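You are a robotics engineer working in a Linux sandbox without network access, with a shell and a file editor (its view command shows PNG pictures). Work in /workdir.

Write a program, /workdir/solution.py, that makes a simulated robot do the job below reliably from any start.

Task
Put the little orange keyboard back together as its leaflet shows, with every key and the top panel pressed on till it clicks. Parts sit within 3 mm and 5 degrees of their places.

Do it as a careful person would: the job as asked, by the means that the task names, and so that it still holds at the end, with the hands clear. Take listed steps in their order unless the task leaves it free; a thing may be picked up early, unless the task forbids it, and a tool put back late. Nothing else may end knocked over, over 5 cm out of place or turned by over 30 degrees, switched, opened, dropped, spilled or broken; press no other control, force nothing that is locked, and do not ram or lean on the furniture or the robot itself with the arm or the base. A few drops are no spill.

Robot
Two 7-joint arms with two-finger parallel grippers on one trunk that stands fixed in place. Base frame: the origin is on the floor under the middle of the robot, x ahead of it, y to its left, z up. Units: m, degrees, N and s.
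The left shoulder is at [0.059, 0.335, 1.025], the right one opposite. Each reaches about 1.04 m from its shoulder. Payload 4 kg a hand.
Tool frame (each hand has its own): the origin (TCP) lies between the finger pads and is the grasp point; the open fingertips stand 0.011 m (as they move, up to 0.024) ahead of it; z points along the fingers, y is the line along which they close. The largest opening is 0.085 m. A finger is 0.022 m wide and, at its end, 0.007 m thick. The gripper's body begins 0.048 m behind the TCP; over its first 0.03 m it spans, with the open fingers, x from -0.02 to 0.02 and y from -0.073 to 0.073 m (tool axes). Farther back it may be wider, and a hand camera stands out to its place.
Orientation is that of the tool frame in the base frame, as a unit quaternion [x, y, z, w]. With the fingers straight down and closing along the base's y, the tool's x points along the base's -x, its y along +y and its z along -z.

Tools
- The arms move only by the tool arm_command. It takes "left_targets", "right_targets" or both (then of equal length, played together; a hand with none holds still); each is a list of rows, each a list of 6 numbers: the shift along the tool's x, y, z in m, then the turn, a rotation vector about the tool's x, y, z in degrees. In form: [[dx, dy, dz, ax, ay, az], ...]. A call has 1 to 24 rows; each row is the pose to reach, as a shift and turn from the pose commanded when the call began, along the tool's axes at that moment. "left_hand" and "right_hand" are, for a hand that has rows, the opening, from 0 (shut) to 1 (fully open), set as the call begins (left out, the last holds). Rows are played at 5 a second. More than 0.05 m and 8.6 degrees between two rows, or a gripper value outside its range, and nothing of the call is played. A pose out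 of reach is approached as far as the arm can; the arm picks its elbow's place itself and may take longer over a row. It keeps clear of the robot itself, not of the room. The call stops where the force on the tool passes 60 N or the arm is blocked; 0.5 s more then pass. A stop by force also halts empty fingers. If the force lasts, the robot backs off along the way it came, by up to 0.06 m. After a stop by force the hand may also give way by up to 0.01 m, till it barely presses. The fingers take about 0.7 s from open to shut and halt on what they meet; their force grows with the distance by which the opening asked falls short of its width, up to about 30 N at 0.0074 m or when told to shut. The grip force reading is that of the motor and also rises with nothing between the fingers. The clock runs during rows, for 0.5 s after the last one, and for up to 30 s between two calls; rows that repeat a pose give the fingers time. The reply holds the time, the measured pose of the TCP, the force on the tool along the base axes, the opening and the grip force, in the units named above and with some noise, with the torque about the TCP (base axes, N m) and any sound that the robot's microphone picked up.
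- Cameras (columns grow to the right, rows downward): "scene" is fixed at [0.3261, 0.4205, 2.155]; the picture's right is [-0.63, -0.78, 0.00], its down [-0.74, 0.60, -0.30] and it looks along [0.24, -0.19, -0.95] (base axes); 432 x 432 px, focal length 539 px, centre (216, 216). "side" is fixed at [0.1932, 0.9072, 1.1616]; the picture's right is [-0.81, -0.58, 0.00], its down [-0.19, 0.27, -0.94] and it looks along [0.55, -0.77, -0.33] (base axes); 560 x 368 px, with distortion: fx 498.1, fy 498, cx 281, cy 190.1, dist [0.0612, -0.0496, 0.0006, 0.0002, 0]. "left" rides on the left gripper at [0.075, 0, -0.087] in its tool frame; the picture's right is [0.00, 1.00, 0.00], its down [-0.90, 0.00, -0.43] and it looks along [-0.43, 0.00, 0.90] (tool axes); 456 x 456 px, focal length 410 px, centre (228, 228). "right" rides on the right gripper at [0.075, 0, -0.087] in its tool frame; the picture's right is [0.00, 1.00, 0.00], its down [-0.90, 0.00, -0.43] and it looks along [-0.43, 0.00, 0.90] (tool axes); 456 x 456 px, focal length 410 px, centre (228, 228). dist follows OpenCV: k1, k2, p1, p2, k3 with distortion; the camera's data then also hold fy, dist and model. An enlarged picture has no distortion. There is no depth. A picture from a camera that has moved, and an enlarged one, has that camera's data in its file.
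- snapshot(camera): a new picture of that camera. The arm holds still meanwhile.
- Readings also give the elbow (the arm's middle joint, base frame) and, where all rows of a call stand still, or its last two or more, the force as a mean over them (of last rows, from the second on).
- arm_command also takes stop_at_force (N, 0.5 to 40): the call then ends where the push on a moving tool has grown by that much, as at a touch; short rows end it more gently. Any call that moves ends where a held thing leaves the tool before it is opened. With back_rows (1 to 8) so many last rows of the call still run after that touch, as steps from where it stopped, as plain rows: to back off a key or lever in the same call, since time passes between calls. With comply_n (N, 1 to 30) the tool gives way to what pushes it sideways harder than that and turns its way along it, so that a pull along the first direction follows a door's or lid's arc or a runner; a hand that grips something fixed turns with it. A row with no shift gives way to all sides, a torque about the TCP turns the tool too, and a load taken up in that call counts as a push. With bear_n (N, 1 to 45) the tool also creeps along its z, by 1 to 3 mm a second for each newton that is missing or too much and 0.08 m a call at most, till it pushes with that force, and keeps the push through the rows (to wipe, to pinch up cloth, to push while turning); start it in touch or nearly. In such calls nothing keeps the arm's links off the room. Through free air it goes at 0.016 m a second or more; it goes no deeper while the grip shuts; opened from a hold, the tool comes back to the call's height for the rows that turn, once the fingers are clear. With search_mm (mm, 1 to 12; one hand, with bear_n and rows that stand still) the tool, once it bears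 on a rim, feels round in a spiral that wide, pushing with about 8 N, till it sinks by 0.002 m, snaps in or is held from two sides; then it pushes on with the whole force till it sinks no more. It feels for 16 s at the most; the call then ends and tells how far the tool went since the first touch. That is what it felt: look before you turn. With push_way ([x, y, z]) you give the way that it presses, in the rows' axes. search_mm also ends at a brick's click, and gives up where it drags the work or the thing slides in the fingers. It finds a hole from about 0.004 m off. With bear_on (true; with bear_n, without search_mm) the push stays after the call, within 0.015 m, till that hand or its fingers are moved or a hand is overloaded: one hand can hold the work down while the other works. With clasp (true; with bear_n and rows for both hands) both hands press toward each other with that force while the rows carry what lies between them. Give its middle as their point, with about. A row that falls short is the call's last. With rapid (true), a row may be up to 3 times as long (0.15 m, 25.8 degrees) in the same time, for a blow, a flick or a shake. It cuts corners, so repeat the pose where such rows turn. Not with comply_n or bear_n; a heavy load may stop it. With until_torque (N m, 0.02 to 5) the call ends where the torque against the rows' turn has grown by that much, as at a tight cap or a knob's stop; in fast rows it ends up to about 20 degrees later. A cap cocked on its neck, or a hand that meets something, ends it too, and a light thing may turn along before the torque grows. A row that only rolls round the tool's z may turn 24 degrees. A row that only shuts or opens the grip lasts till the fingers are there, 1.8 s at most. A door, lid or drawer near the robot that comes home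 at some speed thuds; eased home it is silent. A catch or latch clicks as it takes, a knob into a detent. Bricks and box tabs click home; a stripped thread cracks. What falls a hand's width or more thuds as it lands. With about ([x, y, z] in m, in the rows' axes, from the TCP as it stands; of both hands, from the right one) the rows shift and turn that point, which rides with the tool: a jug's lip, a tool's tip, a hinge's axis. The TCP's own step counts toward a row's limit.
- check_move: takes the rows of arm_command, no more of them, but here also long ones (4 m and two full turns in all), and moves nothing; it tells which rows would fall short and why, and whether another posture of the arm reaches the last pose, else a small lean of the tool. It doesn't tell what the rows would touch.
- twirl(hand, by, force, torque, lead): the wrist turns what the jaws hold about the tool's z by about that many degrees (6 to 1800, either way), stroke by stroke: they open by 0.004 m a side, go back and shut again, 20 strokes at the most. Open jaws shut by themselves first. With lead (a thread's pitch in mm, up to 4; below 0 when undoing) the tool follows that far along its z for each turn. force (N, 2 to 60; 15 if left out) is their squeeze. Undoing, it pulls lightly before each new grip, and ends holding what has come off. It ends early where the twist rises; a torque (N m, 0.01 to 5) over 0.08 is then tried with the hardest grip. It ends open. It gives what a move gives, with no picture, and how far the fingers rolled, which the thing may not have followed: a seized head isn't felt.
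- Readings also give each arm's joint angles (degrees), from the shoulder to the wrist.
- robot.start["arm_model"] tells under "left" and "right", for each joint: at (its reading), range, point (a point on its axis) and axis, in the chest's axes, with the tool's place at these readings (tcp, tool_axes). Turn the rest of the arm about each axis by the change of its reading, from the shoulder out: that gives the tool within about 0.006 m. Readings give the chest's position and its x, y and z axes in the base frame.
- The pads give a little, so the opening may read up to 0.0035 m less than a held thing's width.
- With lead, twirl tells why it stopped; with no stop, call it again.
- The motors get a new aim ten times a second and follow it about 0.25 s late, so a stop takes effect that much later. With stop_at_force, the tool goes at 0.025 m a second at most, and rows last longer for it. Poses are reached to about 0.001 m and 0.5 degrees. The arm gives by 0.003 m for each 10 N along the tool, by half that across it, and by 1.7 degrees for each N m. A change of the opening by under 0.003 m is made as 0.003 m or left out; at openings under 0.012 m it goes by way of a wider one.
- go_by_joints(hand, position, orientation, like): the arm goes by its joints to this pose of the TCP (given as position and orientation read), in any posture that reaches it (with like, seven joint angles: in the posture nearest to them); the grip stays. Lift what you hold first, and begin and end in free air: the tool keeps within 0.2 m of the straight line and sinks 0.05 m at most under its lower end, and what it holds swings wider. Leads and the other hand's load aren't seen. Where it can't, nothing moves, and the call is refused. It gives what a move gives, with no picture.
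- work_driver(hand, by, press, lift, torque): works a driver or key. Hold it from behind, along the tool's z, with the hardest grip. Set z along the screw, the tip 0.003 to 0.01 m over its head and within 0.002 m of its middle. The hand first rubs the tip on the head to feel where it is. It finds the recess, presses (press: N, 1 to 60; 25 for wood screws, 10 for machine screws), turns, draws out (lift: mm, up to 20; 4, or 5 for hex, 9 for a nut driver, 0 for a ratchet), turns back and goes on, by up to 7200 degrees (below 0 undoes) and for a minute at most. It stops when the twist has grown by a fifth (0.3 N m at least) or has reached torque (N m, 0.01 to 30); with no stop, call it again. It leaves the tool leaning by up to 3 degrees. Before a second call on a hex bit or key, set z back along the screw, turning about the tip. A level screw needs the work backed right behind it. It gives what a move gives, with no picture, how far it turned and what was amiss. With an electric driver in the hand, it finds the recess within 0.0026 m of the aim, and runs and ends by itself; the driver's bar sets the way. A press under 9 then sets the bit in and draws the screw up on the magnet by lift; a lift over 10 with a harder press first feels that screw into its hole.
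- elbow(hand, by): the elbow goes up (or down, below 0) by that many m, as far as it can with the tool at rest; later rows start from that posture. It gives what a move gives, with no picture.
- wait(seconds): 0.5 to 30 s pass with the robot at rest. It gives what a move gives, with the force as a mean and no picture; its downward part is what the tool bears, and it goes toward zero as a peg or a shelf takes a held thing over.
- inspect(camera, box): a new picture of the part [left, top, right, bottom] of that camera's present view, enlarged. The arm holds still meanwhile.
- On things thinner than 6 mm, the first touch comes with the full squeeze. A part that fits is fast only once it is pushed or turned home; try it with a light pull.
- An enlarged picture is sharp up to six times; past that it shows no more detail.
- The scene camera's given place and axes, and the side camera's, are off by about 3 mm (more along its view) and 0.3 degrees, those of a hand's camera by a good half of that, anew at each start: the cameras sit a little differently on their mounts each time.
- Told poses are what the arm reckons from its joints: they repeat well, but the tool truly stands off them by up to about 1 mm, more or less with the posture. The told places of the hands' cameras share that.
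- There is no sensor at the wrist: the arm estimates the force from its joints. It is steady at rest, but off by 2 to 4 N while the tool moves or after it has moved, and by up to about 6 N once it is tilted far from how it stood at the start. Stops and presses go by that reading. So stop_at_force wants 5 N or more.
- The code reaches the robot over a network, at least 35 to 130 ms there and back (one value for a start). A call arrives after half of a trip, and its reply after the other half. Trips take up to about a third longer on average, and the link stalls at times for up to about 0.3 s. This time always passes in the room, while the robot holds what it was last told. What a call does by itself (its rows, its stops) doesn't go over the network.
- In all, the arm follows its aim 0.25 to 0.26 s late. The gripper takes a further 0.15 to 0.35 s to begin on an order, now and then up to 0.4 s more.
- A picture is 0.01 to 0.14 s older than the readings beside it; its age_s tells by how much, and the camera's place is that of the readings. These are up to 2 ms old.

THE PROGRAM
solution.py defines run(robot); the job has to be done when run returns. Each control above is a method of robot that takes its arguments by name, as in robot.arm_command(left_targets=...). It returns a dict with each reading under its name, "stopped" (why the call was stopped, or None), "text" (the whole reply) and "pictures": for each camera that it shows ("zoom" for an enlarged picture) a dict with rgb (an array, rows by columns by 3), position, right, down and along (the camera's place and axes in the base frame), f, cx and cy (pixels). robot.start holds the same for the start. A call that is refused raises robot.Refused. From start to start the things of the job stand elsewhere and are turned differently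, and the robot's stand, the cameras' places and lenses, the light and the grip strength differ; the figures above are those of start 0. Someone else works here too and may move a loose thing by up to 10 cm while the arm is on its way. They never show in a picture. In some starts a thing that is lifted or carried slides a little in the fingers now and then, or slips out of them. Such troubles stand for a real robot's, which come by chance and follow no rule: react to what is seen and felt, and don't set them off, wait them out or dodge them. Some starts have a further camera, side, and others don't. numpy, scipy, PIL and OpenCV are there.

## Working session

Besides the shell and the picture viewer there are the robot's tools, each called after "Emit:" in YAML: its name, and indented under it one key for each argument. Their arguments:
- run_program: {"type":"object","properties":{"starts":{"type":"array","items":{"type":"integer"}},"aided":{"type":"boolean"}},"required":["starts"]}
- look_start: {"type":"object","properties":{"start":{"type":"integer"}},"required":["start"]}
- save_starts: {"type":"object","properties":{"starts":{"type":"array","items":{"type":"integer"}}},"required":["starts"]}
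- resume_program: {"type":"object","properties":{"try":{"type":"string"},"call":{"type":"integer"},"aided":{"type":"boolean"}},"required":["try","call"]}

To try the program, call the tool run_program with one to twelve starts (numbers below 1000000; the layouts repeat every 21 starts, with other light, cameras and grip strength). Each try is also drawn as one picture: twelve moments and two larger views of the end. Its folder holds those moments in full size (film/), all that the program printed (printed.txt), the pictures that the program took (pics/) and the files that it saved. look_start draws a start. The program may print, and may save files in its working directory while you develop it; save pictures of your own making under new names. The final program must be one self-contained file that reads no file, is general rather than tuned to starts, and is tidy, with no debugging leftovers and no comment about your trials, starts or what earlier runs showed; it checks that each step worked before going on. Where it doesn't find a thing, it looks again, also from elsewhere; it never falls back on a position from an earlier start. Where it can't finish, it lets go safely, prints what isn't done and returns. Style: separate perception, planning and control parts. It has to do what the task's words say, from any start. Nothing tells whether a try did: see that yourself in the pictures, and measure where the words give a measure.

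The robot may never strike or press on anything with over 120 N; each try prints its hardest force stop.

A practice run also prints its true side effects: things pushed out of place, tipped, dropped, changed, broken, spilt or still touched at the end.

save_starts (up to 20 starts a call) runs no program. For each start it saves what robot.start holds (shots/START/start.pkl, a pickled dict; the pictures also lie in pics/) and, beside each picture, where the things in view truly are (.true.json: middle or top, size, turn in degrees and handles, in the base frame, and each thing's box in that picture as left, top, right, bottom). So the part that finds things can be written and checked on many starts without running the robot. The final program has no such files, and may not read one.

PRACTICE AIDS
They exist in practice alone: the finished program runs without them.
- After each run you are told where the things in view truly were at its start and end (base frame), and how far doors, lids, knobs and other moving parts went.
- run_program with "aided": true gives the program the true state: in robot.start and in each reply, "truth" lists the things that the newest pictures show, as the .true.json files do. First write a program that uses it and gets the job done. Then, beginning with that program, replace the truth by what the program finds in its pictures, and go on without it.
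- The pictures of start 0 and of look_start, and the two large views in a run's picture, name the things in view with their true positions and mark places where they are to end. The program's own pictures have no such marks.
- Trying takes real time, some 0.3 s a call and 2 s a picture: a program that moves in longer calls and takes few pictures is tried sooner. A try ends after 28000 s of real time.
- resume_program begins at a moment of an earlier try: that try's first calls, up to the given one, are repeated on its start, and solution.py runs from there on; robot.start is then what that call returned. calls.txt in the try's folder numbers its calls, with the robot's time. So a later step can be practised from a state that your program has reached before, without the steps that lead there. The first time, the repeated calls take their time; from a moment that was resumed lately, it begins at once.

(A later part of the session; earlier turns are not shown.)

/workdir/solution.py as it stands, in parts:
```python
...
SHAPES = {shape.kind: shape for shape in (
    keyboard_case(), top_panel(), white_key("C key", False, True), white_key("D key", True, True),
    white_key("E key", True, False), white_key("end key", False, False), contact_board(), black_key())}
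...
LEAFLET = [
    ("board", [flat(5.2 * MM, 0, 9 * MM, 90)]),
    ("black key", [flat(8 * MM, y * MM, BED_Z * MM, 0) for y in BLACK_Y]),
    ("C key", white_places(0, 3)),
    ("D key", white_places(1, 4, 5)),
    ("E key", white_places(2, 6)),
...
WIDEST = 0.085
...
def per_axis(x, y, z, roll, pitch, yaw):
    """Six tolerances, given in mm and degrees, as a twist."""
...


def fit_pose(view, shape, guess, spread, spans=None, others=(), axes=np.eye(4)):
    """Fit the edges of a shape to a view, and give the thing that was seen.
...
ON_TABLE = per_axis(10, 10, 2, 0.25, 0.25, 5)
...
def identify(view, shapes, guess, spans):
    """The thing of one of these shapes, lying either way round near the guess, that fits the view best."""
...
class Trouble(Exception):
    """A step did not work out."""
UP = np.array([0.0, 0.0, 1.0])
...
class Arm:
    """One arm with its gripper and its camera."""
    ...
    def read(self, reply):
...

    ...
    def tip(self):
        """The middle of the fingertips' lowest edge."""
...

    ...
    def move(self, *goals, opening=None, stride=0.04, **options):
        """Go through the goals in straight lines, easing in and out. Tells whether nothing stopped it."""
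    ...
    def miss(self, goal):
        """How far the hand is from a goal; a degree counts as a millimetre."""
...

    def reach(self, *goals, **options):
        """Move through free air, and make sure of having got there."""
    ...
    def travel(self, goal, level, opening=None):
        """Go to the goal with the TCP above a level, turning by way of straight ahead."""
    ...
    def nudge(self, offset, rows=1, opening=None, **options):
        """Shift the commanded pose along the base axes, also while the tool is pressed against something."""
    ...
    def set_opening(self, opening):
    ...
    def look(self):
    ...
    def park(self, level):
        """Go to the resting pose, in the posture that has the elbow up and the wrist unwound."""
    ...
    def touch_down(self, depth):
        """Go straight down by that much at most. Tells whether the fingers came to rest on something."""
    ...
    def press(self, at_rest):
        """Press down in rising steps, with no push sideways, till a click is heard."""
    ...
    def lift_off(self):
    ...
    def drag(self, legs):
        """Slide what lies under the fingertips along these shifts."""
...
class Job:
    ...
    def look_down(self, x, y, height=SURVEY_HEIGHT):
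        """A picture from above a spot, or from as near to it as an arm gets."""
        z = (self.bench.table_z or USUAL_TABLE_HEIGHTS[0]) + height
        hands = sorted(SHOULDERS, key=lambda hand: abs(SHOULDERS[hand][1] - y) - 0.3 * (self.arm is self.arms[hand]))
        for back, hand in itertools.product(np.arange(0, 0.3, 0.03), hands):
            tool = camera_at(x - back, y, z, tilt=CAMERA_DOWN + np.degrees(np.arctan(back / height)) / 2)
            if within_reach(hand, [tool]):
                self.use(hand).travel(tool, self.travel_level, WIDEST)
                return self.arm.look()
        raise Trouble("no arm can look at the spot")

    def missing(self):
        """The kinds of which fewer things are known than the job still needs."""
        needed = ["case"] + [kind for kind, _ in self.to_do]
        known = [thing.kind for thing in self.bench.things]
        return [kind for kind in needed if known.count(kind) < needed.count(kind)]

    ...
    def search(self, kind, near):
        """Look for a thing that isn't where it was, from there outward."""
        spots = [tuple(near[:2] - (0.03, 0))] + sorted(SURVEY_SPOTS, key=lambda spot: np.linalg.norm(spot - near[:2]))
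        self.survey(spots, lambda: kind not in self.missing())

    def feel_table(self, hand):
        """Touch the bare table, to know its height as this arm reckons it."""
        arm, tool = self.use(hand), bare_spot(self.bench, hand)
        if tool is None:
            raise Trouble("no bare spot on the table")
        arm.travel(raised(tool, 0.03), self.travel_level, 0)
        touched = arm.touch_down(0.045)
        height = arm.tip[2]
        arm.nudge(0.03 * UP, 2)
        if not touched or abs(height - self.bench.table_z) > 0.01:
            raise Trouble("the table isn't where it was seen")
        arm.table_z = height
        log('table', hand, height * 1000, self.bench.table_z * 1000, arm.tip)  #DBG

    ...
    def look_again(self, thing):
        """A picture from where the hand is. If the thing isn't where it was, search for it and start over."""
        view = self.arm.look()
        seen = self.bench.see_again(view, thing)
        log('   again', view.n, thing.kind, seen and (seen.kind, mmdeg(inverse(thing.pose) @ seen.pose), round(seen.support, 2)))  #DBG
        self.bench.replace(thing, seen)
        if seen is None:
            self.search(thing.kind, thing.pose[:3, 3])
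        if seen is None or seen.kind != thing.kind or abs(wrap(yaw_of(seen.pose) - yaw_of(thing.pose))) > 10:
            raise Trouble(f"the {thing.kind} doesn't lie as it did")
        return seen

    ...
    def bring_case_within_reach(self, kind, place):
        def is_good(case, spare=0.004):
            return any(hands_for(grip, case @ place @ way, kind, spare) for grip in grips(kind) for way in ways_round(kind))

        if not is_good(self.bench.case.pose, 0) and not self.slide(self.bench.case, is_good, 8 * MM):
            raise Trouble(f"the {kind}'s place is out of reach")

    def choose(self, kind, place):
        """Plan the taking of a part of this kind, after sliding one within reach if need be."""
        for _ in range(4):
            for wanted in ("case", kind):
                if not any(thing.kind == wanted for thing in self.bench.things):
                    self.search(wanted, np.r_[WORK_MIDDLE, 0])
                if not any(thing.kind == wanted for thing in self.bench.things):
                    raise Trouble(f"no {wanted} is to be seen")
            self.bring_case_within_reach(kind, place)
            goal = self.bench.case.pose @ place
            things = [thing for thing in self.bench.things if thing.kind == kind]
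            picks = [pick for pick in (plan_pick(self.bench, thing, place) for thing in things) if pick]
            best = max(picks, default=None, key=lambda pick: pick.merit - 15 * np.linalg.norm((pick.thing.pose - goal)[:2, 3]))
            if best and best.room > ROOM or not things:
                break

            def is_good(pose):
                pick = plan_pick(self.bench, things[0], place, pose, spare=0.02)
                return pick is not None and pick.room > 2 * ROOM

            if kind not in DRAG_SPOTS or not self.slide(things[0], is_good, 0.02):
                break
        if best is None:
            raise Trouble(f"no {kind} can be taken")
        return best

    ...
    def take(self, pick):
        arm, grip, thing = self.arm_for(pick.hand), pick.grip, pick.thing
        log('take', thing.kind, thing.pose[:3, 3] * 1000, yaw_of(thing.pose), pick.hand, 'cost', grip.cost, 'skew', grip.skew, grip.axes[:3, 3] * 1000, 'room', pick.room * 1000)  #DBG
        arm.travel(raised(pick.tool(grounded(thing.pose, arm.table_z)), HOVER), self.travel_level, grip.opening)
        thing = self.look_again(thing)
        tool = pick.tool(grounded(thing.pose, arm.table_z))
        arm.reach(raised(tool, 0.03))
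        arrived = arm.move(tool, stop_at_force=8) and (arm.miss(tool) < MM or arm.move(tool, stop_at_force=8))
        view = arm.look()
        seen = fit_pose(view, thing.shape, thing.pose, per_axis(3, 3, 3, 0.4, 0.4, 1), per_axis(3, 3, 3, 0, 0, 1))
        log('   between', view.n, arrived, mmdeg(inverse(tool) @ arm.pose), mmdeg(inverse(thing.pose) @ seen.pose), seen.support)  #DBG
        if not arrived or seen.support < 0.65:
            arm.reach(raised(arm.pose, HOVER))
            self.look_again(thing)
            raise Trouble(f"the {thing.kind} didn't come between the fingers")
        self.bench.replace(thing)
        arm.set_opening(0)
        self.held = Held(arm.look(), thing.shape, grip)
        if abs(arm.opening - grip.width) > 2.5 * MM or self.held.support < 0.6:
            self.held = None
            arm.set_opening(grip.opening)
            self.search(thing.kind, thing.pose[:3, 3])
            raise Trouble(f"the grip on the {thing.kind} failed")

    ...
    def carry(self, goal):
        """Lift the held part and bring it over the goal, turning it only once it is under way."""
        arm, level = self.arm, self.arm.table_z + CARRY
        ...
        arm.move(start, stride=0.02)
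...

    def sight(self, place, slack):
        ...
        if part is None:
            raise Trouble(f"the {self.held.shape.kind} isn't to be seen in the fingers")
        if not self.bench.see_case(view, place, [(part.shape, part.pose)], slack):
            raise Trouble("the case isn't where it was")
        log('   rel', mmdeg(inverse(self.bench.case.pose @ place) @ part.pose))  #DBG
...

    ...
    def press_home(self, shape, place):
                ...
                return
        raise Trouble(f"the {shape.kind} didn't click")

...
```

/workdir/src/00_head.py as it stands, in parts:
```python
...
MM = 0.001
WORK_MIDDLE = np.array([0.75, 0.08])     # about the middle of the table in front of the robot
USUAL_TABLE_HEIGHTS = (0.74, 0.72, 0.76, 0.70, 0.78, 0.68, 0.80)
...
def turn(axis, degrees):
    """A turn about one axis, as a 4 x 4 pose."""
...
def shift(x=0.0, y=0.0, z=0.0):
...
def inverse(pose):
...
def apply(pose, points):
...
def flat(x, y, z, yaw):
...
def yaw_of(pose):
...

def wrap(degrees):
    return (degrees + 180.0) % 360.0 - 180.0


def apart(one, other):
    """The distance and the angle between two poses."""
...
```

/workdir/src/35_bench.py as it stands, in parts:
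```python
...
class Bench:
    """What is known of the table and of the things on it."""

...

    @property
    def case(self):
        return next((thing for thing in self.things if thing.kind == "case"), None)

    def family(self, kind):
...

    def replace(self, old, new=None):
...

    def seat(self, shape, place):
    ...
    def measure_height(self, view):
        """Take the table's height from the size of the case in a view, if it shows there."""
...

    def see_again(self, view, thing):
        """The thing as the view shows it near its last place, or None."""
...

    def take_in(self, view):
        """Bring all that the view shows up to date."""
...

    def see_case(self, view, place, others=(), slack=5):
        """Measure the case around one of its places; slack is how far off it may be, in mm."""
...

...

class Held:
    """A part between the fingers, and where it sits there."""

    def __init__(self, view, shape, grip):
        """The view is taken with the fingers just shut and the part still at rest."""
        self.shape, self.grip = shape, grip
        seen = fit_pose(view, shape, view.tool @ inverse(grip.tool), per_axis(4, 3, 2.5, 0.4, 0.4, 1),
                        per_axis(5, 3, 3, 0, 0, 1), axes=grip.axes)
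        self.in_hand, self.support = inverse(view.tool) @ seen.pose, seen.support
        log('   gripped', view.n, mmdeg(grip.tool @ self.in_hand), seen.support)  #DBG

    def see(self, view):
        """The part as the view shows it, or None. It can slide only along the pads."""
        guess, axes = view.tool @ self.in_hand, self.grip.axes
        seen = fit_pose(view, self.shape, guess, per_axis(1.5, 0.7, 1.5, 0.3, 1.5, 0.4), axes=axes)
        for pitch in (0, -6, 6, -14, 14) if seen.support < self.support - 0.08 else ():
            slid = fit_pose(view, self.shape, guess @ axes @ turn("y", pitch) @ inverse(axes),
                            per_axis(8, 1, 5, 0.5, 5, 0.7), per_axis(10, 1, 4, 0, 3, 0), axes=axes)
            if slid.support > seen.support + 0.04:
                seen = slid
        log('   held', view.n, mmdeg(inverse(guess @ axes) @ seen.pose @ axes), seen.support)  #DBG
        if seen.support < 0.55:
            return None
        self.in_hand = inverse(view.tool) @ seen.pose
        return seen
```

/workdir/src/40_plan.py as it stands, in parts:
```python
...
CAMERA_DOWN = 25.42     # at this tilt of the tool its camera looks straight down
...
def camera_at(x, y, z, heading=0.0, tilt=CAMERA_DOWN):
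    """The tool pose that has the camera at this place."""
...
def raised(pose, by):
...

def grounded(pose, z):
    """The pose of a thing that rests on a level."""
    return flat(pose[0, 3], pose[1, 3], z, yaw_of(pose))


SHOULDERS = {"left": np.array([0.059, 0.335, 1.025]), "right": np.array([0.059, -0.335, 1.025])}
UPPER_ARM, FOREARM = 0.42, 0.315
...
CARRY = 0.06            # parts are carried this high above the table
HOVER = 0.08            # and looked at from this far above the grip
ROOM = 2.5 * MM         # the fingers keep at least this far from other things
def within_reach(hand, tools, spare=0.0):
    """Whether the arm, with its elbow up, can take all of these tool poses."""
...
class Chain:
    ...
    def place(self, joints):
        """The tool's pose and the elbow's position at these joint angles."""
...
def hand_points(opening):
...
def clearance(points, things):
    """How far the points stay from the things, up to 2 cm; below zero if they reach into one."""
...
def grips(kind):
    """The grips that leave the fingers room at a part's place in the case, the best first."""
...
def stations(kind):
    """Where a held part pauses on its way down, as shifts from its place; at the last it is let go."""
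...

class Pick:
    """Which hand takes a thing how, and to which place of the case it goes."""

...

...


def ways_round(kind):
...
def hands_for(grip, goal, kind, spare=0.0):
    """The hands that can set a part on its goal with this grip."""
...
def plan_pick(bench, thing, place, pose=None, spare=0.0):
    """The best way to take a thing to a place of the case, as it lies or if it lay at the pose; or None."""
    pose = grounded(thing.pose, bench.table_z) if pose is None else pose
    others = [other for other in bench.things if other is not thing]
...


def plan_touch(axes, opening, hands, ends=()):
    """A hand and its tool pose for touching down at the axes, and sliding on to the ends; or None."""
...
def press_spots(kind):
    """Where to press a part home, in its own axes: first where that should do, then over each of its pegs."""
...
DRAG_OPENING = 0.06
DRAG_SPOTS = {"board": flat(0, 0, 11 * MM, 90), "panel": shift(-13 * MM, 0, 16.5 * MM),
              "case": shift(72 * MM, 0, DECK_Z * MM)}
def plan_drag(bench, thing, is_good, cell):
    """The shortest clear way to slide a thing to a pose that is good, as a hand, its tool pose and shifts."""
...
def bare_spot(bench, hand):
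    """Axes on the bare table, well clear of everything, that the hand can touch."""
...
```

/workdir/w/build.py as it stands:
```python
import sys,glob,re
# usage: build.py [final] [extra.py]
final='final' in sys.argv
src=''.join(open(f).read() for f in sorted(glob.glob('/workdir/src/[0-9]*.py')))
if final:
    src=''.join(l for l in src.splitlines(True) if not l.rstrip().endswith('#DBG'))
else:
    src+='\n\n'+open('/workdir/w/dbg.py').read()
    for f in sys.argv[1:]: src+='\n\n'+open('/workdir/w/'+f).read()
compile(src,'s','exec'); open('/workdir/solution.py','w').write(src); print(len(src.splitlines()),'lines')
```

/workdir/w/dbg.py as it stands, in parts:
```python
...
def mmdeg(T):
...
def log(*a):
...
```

```bash
cd /workdir; python3 - <<'E'
p='/workdir/src/35_bench.py'; s=open(p).read()
old=s[s.index("    def see_again(self, view, thing):"):s.index("    def take_in(self, view):")]
new='''    def lies_on_table(self, thing):
        return abs(thing.pose[2, 3] - self.table_z) < 6 * MM and thing.pose[2, 2] > np.cos(np.radians(1.5))

    def rest_pose(self, thing):
        """The pose of a thing; if it lies on the table, with the height that the table was felt to have."""
        return grounded(thing.pose, self.table_z) if self.lies_on_table(thing) else thing.pose

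    def see_again(self, view, thing):
        """The thing as the view shows it near its last place, or None."""
        pose, spans = self.rest_pose(thing), per_axis(8, 8, 3, 0, 0, 3)
        if not self.lies_on_table(thing):
            seen = fit_pose(view, thing.shape, pose, per_axis(3, 3, 3, 3, 2, 2), per_axis(4, 4, 4, 0, 0, 2))
            return seen if seen.support > 0.68 else None
        if thing.kind == "case":
            seen = fit_pose(view, thing.shape, pose, ON_TABLE, spans)
        else:
            seen = identify(view, self.family(thing.kind), pose, spans)
        return seen if seen.support > (0.9 if thing.shape.colour == "white" else 0.68) else None

'''
s=s.replace(old,new)
old=s[s.index("    def see_case("):s.index("class Held:")]
new='''    def camera_error(self, view):
        """How far the camera sits ahead of its told place, judged by how high the case seems to stand."""
        pose = grounded(self.case.pose, self.table_z)
        seen = fit_pose(view, self.assembly, pose, per_axis(10, 10, 10, 0.25, 0.25, 3), per_axis(8, 8, 8, 0, 0, 2))
        log('   camera', view.n, mmdeg(inverse(pose) @ seen.pose), seen.support)  #DBG
        return (self.table_z - seen.pose[2, 3]) / view.pose[2, 2] if seen.support > 0.6 else None

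    def see_case(self, view, place, others=(), slack=6):
        """Measure the case around one of its places; slack is how far off it may be, in mm."""
        spread = per_axis(slack, slack, min(slack, 2), 0.3, 0.3, slack / 4)
        spans = per_axis(slack, slack, 0, 0, 0, slack / 4) if slack > 1 else None
        seen = fit_pose(view, self.assembly, self.case.pose, spread, spans, others, shift(*place[:3, 3]))
        log('   case', view.n, mmdeg(inverse(self.case.pose) @ seen.pose), seen.support)  #DBG
        if seen.support > 0.6:
            self.replace(self.case, seen)
        return seen.support > 0.6

    def see_at_place(self, view, shape, place):
        """A part as it sits at or just over its place."""
        goal = self.case.pose @ place
        seen = fit_pose(view, shape, goal @ shift(z=2 * MM), per_axis(2, 2, 4, 1, 3, 2), per_axis(4, 3, 6, 0, 0, 0),
                        [(self.assembly, self.case.pose)])
        log('   at place', view.n, mmdeg(inverse(goal) @ seen.pose), seen.support)  #DBG
        return seen


'''
s=s.replace(old,new)
old=s[s.index("class Held:"):]
new='''class Held:
    """A part between the fingers, where it sits there and where it came from."""

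    def __init__(self, view, shape, grip):
        """The view is taken with the fingers just shut and the part still at rest."""
        self.shape, self.grip = shape, grip
        seen = fit_pose(view, shape, view.tool @ inverse(grip.tool), per_axis(4, 3, 2.5, 0.4, 0.4, 1),
                        per_axis(5, 3, 3, 0, 0, 1), axes=grip.axes)
        self.in_hand, self.support, self.origin = inverse(view.tool) @ seen.pose, seen.support, seen.pose
        log('   gripped', view.n, mmdeg(grip.tool @ self.in_hand), seen.support)  #DBG

    def see(self, view):
        """The part as the view shows it, or None. It can slide only along the pads."""
        guess, axes = view.tool @ self.in_hand, self.grip.axes
        seen = fit_pose(view, self.shape, guess, per_axis(1.5, 0.7, 1.5, 0.3, 1.5, 0.4), axes=axes)
        for pitch in (0, -6, 6, -14, 14) if seen.support < max(self.support - 0.04, 0.85) else ():
            slid = fit_pose(view, self.shape, guess @ axes @ turn("y", pitch) @ inverse(axes),
                            per_axis(8, 1, 5, 0.5, 5, 0.7), per_axis(10, 1, 4, 0, 3, 0), axes=axes)
            if slid.support > seen.support + 0.04:
                seen = slid
        log('   held', view.n, mmdeg(inverse(guess @ axes) @ seen.pose @ axes), seen.support)  #DBG
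        if np.abs(mmdeg(inverse(guess @ axes) @ seen.pose @ axes)).max() > 1.3: log('   !! slid', view.n, self.shape.kind, mmdeg(inverse(guess @ axes) @ seen.pose @ axes), seen.support)  #DBG
        if seen.support < 0.55:
            return None
        self.in_hand = inverse(view.tool) @ seen.pose
        return seen
'''
s=s.replace(old,new)
open(p,'w').write(s)

p='/workdir/src/40_plan.py'; s=open(p).read()
s=s.replace('''def grounded(pose, z):
    """The pose of a thing that rests on a level."""
    return flat(pose[0, 3], pose[1, 3], z, yaw_of(pose))


''','')
s=s.replace("pose = grounded(thing.pose, bench.table_z) if pose is None else pose","pose = bench.rest_pose(thing) if pose is None else pose")
s=s.replace('''class Pick:''','''def misfit(shape, pose, goal):
    """How far a part stands aside of its goal and above it, each at the worst corner of its base."""
    corners = shape.corners(np.eye(4))[:4]
    offsets = apply(inverse(goal) @ pose, corners) - corners
    return np.linalg.norm(offsets[:, :2], axis=1).max(), offsets[:, 2].max()


def can_set(bench, hand, held, place):
    """Whether the part can be set on its pegs, the way it sits in the fingers now."""
    goal, tool = bench.case.pose @ place, inverse(held.in_hand)
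    low = goal @ shift(z=2.5 * MM) @ stations(held.shape.kind)[-1] @ tool
    return (within_reach(hand, [goal @ station @ tool for station in stations(held.shape.kind)], -0.01)
            and clearance(apply(low, hand_points(held.grip.width)), [bench.case]) > -MM)


class Pick:''')
open(p,'w').write(s)
p='/workdir/src/00_head.py'; s=open(p).read()
s=s.replace('''def wrap(degrees):''','''def grounded(pose, z):
    """The pose of a thing that rests on a level."""
    return flat(pose[0, 3], pose[1, 3], z, yaw_of(pose))


def wrap(degrees):''')
open(p,'w').write(s)
E
cat > src/60_job.py <<'E'


# ======================================================================================
# The job
# ======================================================================================

SURVEY_HEIGHT = 0.45
SURVEY_SPOTS = [(0.74, 0.08), (0.74, 0.28), (0.74, 0.48), (0.74, -0.12), (0.74, -0.32),
                (0.60, -0.32), (0.60, -0.12), (0.60, 0.08), (0.60, 0.28), (0.60, 0.48),
                (0.80, 0.56), (0.83, 0.38), (0.80, 0.18), (0.80, -0.2), (0.82, -0.42)]
TRIES = 8


class Job:
    def __init__(self, robot):
        self.arms = {hand: Arm(robot, hand) for hand in SHOULDERS}
        self.arm = None         # the arm at work; the other is parked
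        self.bench = Bench()
        self.held = None
        self.at_place = False   # whether the next part has been let go at its place
        self.to_do = [(kind, place) for kind, places in LEAFLET for place in places]

    @property
    def travel_level(self):
        return (self.bench.table_z or max(USUAL_TABLE_HEIGHTS)) + 0.11

    @property
    def clicked(self):
        return any(arm.clicked for arm in self.arms.values())

    def use(self, hand):
        if self.arm not in (None, self.arms[hand]):
            self.arm.park(self.travel_level)
        self.arm = self.arms[hand]
        return self.arm

    # ---- looking ----

    def look_down(self, x, y, height=SURVEY_HEIGHT, hands=SHOULDERS):
        """A picture from above a spot, or from as near to it as an arm gets."""
        z = (self.bench.table_z or USUAL_TABLE_HEIGHTS[0]) + height
        hands = sorted(hands, key=lambda hand: abs(SHOULDERS[hand][1] - y) - 0.3 * (self.arm is self.arms[hand]))
        for back, hand in itertools.product(np.arange(0, 0.3, 0.03), hands):
            tool = camera_at(x - back, y, z, tilt=CAMERA_DOWN + np.degrees(np.arctan(back / height)) / 2)
            if within_reach(hand, [tool]):
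                self.use(hand).travel(tool, self.travel_level, WIDEST)
                return self.arm.look()
        raise Trouble("no arm can look at the spot")

    def missing(self):
        """The kinds of which fewer things are known than the job still needs."""
        needed = ["case"] + [kind for kind, _ in self.to_do[self.at_place:]]
        known = [thing.kind for thing in self.bench.things]
        return [kind for kind in needed if known.count(kind) < needed.count(kind)]

    def survey(self, spots, enough):
        for x, y in spots:
            view = self.look_down(x, y)
            if self.bench.table_z is None:
                self.bench.measure_height(view)
            if self.bench.table_z is not None:
                self.bench.take_in(view)
            log('survey', view.n, x, y, self.missing())  #DBG
            if enough():
                return

    def search(self, kind, near):
        """Look for a thing that isn't where it was, from there outward."""
        spots = [tuple(near[:2] - (0.03, 0))] + sorted(SURVEY_SPOTS, key=lambda spot: np.linalg.norm(spot - near[:2]))
        self.survey(spots, lambda: kind not in self.missing())

    def require(self, kind):
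        """Make sure that a thing of this kind is known."""
        if not self.bench.all_of(kind):
            self.search(kind, WORK_MIDDLE)
        if not self.bench.all_of(kind):
            raise Trouble(f"no {kind} is to be seen")

    def look_again(self, thing):
        """A picture from where the hand is. If the thing isn't where it was, search for it and start over."""
        view = self.arm.look()
        seen = self.bench.see_again(view, thing)
        log('   again', view.n, thing.kind, seen and (seen.kind, mmdeg(inverse(thing.pose) @ seen.pose), round(seen.support, 2)))  #DBG
        self.bench.replace(thing, seen)
        if seen is None:
            self.search(thing.kind, thing.pose[:3, 3])
        if seen is None or seen.kind != thing.kind or abs(wrap(yaw_of(seen.pose) - yaw_of(thing.pose))) > 10:
            raise Trouble(f"the {thing.kind} doesn't lie as it did")
        return seen

    def lose_case(self):
        case = self.bench.case
        self.bench.replace(case)
        raise Trouble("the case isn't where it was")

    # ---- calibration ----

    def feel_table(self, hand):
        """The table's height, from a touch on its bare top."""
        arm, tool = self.use(hand), bare_spot(self.bench, hand)
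        if tool is None:
            raise Trouble("no bare spot on the table")
        arm.travel(raised(tool, 0.03), self.travel_level, 0)
        touched = arm.touch_down(0.05)
        height = arm.tip[2]
        arm.nudge(0.03 * UP, 2)
        log('table', hand, height * 1000, self.bench.table_z * 1000, arm.tip)  #DBG
        if not touched or abs(height - self.bench.table_z) > 0.014:
            raise Trouble("the table isn't where it was seen")
        return height

    def calibrate(self, hand):
        """Feel the table's height, and correct the hand's camera so that it agrees."""
        self.require("case")
        self.bench.set_height(self.feel_table(hand))
        error = self.bench.camera_error(self.look_down(*self.bench.case.pose[:2, 3], 0.28, [hand]))
        if error is None:
            self.lose_case()
        self.arms[hand].camera_ahead += error

    # ---- sliding things within reach ----

    def slide(self, thing, is_good, cell):
        plan = plan_drag(self.bench, thing, is_good, cell)
        if plan is None:
            return False
        hand, tool, legs = plan
        log('drag', thing.kind, hand, np.array(legs) * 1000)  #DBG
        arm, from_thing = self.use(hand), inverse(self.bench.rest_pose(thing)) @ tool
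        arm.travel(raised(tool, 0.13), self.travel_level, DRAG_OPENING)
        thing = self.look_again(thing)
        tool = self.bench.rest_pose(thing) @ from_thing
        arm.reach(raised(tool, 0.02))
        if arm.touch_down(0.03) and arm.miss(tool) < 4 * MM:
            start = arm.pose
            arm.drag(legs)
            thing.pose = shift(*(arm.pose - start)[:2, 3]) @ thing.pose
        arm.lift_off()
        self.bench.take_in(self.look_down(*thing.pose[:2, 3], 0.36))
        return True

    def bring_case_within_reach(self, kind, place):
        def is_good(case, spare=0.004):
            return any(hands_for(grip, case @ place @ way, kind, spare) for grip in grips(kind) for way in ways_round(kind))

        if not is_good(self.bench.case.pose, 0) and not self.slide(self.bench.case, is_good, 8 * MM):
            raise Trouble(f"the {kind}'s place is out of reach")

    def choose(self, kind, place):
        """Plan the taking of a part of this kind, after sliding one within reach if need be."""
        for _ in range(4):
            self.require("case")
            self.require(kind)
            self.bring_case_within_reach(kind, place)
            self.require("case")
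            goal, things = self.bench.case.pose @ place, self.bench.all_of(kind)
            things = [thing for thing in things if not self.bench.lies_on_table(thing)] or things
            picks = [pick for pick in (plan_pick(self.bench, thing, place) for thing in things) if pick]
            best = max(picks, default=None, key=lambda pick: pick.merit - 15 * np.linalg.norm((pick.thing.pose - goal)[:2, 3]))
            if best and best.room > ROOM or not things or not self.bench.lies_on_table(things[0]):
                break

            def is_good(pose):
                pick = plan_pick(self.bench, things[0], place, pose, spare=0.02)
                return pick is not None and pick.room > 2 * ROOM

            if kind not in DRAG_SPOTS or not self.slide(things[0], is_good, 0.02):
                break
        if best is None:
            raise Trouble(f"no {kind} can be taken")
        return best

    # ---- taking a part ----

    def take(self, pick):
        arm, grip, thing = self.use(pick.hand), pick.grip, pick.thing
        log('take', thing.kind, thing.pose[:3, 3] * 1000, yaw_of(thing.pose), pick.hand, 'cost', grip.cost, 'skew', grip.skew, grip.axes[:3, 3] * 1000, 'room', pick.room * 1000)  #DBG
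        arm.travel(raised(pick.tool(self.bench.rest_pose(thing)), HOVER), self.travel_level, grip.opening)
        thing = self.look_again(thing)
        tool = pick.tool(self.bench.rest_pose(thing))
        arm.reach(raised(tool, 0.03))
        arrived = arm.move(tool, stop_at_force=8) and (arm.miss(tool) < MM or arm.move(tool, stop_at_force=8))
        view = arm.look()
        seen = fit_pose(view, thing.shape, thing.pose, per_axis(3, 3, 3, 0.4, 0.4, 1), per_axis(3, 3, 3, 0, 0, 1))
        log('   between', view.n, arrived, mmdeg(inverse(tool) @ arm.pose), mmdeg(inverse(thing.pose) @ seen.pose), seen.support)  #DBG
        if not arrived or seen.support < 0.65:
            arm.reach(raised(arm.pose, HOVER))
            self.look_again(thing)
            raise Trouble(f"the {thing.kind} didn't come between the fingers")
        self.bench.replace(thing)
        arm.set_opening(0)
        self.held = Held(arm.look(), thing.shape, grip)
        if abs(arm.opening - grip.width) > 2.5 * MM or self.held.support < 0.6:
            self.let_go(grip.opening)
            self.find_stray(thing.shape, thing.pose)
            raise Trouble(f"the grip on the {thing.kind} failed")

    def let_go(self, opening):
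        self.arm.set_opening(opening)
        self.held = None
        self.arm.move(raised(self.arm.pose, 0.03))

    def find_stray(self, shape, pose):
        """Find a part that has got away near this pose."""
        view = self.look_down(*pose[:2, 3], 0.3)
        self.bench.take_in(view)
        log('stray', view.n, shape.kind, pose[:3, 3] * 1000, self.missing())  #DBG
        if shape.kind in self.missing():
            self.look_down(*(pose[:2, 3] - (0.05, 0.08)), 0.25)  #DBG
            self.look_down(*(pose[:2, 3] - (0.05, -0.08)), 0.25)  #DBG
            self.look_down(*pose[:2, 3], 0.45)  #DBG
            raise GiveUp(f"the {shape.kind} is lost")  #DBG

    # ---- setting it on its pegs ----

    def move_held(self, *poses, **options):
        """Move the held part through these poses, and make sure that it is still held."""
        arm, held = self.arm, self.held
        arrived = arm.move(*(pose @ inverse(held.in_hand) for pose in poses), **options)
        if arm.opening < held.grip.width - 3 * MM:
            self.held, last = None, arm.pose @ held.in_hand
            log('   !! slip', held.shape.kind, last[:3, 3] * 1000, 'from', held.origin[:3, 3] * 1000)  #DBG
            self.find_stray(held.shape, last)
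            raise Trouble(f"the {held.shape.kind} left the fingers")
        return arrived

    def carry(self, goal):
        """Lift the held part and bring it over the goal, turning it only once it is under way."""
        level, part = self.bench.table_z + CARRY, self.arm.pose @ self.held.in_hand
        start, end = raised(part, max(level - part[2, 3], 0)), raised(goal, max(level - goal[2, 3], 0))
        self.move_held(start, stride=0.02)
        poses = [shift(*(end - start)[:3, 3] / 2) @ start] if apart(start, end)[1] > 30 else []
        if not self.move_held(*poses, end, stride=0.03):
            raise Trouble(f"the {self.arm.hand} arm was stopped on its way")

    def put_back(self):
        """Lay the held part down where it came from."""
        held = self.held
        self.carry(held.origin)
        self.move_held(raised(held.origin, 0.02))
        self.move_held(held.origin, stop_at_force=6)
        self.let_go(held.grip.opening)
        self.find_stray(held.shape, held.origin)

    def sight(self, place, slack=1):
        """Measure the held part and the case in one picture. Gives the part's misfit at its place."""
        view = self.arm.look()
        part = self.held.see(view)
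        if part is None:
            raise Trouble(f"the {self.held.shape.kind} isn't to be seen in the fingers")
        if not self.bench.see_case(view, place, [(part.shape, part.pose)], slack):
            self.lose_case()
        log('   rel', mmdeg(inverse(self.bench.case.pose @ place) @ part.pose))  #DBG
        if not can_set(self.bench, self.arm.hand, self.held, place):
            raise Trouble(f"the {part.kind} has slid too far in the fingers")
        return misfit(part.shape, part.pose, self.bench.case.pose @ place)

    def lower(self, place, station):
        self.move_held(self.bench.case.pose @ place @ station, stop_at_force=8)
        return self.sight(place)

    def set_on_pegs(self, place):
        high, over, low = stations(self.held.shape.kind)
        self.carry(self.bench.case.pose @ place @ high)
        self.sight(place, 8)
        if self.held.shape.kind != "board":
            self.lower(place, high)
        for _ in range(4):
            if self.lower(place, over)[0] < 2 * MM:
                aside, above = self.lower(place, low)
                if aside < 1.5 * MM or above < low[2, 3] + 2 * MM:
                    self.let_go(self.held.grip.width + 4 * MM)
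                    self.at_place = True
                    return
                log('   !! again', aside * 1000, above * 1000)  #DBG
        raise Trouble(f"the {self.held.shape.kind} doesn't go onto its pegs")

    # ---- pressing it home ----

    def inspect(self, shape, place):
        """Make sure from above that the part lies at its place."""
        view = self.look_down(*(self.bench.case.pose @ place)[:2, 3], 0.26)
        if not self.bench.see_case(view, place, [(shape, self.bench.case.pose @ place)], 8):
            self.lose_case()
        seen, goal = self.bench.see_at_place(view, shape, place), self.bench.case.pose @ place
        aside, above = misfit(shape, seen.pose, goal)
        if not self.clicked and (seen.support < 0.65 or aside > 2.5 * MM or above > 7 * MM):
            self.at_place = False
            self.find_stray(shape, goal)
            raise Trouble(f"the {shape.kind} isn't at its place")

    def press_home(self, shape, place):
        for spot in press_spots(shape.kind):
            hands = sorted(SHOULDERS, key=lambda hand: self.arms[hand] is not self.arm)
            touch = plan_touch(self.bench.rest_pose(self.bench.case) @ place @ spot, 0, hands)
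            if touch is None:
                continue
            arm, tool = self.use(touch[0]), touch[1]
            arm.travel(raised(tool, 0.014), self.travel_level - 0.02, 0)
            at_rest = arm.force
            touched = arm.touch_down(0.022)
            above = arm.pose[2, 3] - tool[2, 3]
            log('   touch', touched, (arm.pose - tool)[:3, 3] * 1000)  #DBG
            if touched and above < 5.5 * MM:
                arm.press(at_rest)
            log('   pressed', arm.clicked, (arm.pose - tool)[:3, 3] * 1000)  #DBG
            arm.lift_off()
            if self.clicked:
                return
            if above >= 5.5 * MM:
                self.at_place = False
                self.find_stray(shape, self.bench.case.pose @ place)
                raise Trouble(f"the {shape.kind} sits on top of its pegs")
        raise Trouble(f"the {shape.kind} didn't click")

    def fit_part(self, kind, place):
        shape = SHAPES[kind]
        if self.held:
            self.put_back()
        if not self.at_place:
            pick = self.choose(kind, place)
            for arm in self.arms.values():
                arm.clicked = False
            self.take(pick)
            self.set_on_pegs(pick.place)
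        self.require("case")
        self.inspect(shape, place)
        if kind != "board" and not self.clicked:
            self.press_home(shape, place)
            self.inspect(shape, place)
        self.bench.seat(shape, place)
        self.at_place = False

    # ---- all of it ----

    def persist(self, step, *arguments):
        """Take a step, and take it again if it runs into trouble."""
        for attempt in range(1, TRIES + 1):
            try:
                return step(*arguments)
            except Trouble as trouble:
                log('TROUBLE', trouble)  #DBG
                if attempt == TRIES:
                    raise

    def assemble(self):
        for arm in self.arms.values():
            self.persist(arm.park, self.travel_level)
        self.persist(self.survey, SURVEY_SPOTS, lambda: not self.missing())
        for hand in sorted(SHOULDERS, key=lambda hand: self.arms[hand] is not self.arm):
            self.persist(self.calibrate, hand)
        while self.to_do:
            self.persist(self.fit_part, *self.to_do[0])
            self.to_do.pop(0)

    def clear_hands(self):
        if self.held:
            self.persist(lambda: self.held and self.put_back())
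        if self.arm:
            self.persist(self.arm.park, self.travel_level)
E
cat > src/90_run.py <<'E'


def run(robot):
    job = Job(robot)
    try:
        job.assemble()
    except GiveUp as trouble: print('GAVE UP', trouble, len(job.to_do))  #DBG
    except Trouble as trouble:
        print(f"Not finished: {trouble}. Still to be put on: {', '.join(kind for kind, _ in job.to_do)}.")
    try:
        job.clear_hands()
    except Trouble as trouble:
        print(f"The hands may not be clear: {trouble}.")
E
python3 - <<'E'
p='/workdir/src/35_bench.py'; s=open(p).read()
s=s.replace('''    @property
    def case(self):
        return next((thing for thing in self.things if thing.kind == "case"), None)
''','''    def all_of(self, kind):
        return [thing for thing in self.things if thing.kind == kind]

    @property
    def case(self):
        return next(iter(self.all_of("case")), None)
''')
s=s.replace('''    def lies_on_table(self, thing):''','''    def set_height(self, table_z):
        self.table_z = table_z
        for thing in self.things:
            thing.pose = grounded(thing.pose, table_z)

    def lies_on_table(self, thing):''')
open(p,'w').write(s)
open('/workdir/w/dbg.py','a').write('''
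class GiveUp(Exception): pass
''')
E
python3 w/build.py; python3 -m pyflakes solution.py 2>/dev/null | head
```

```text
1608 lines
```

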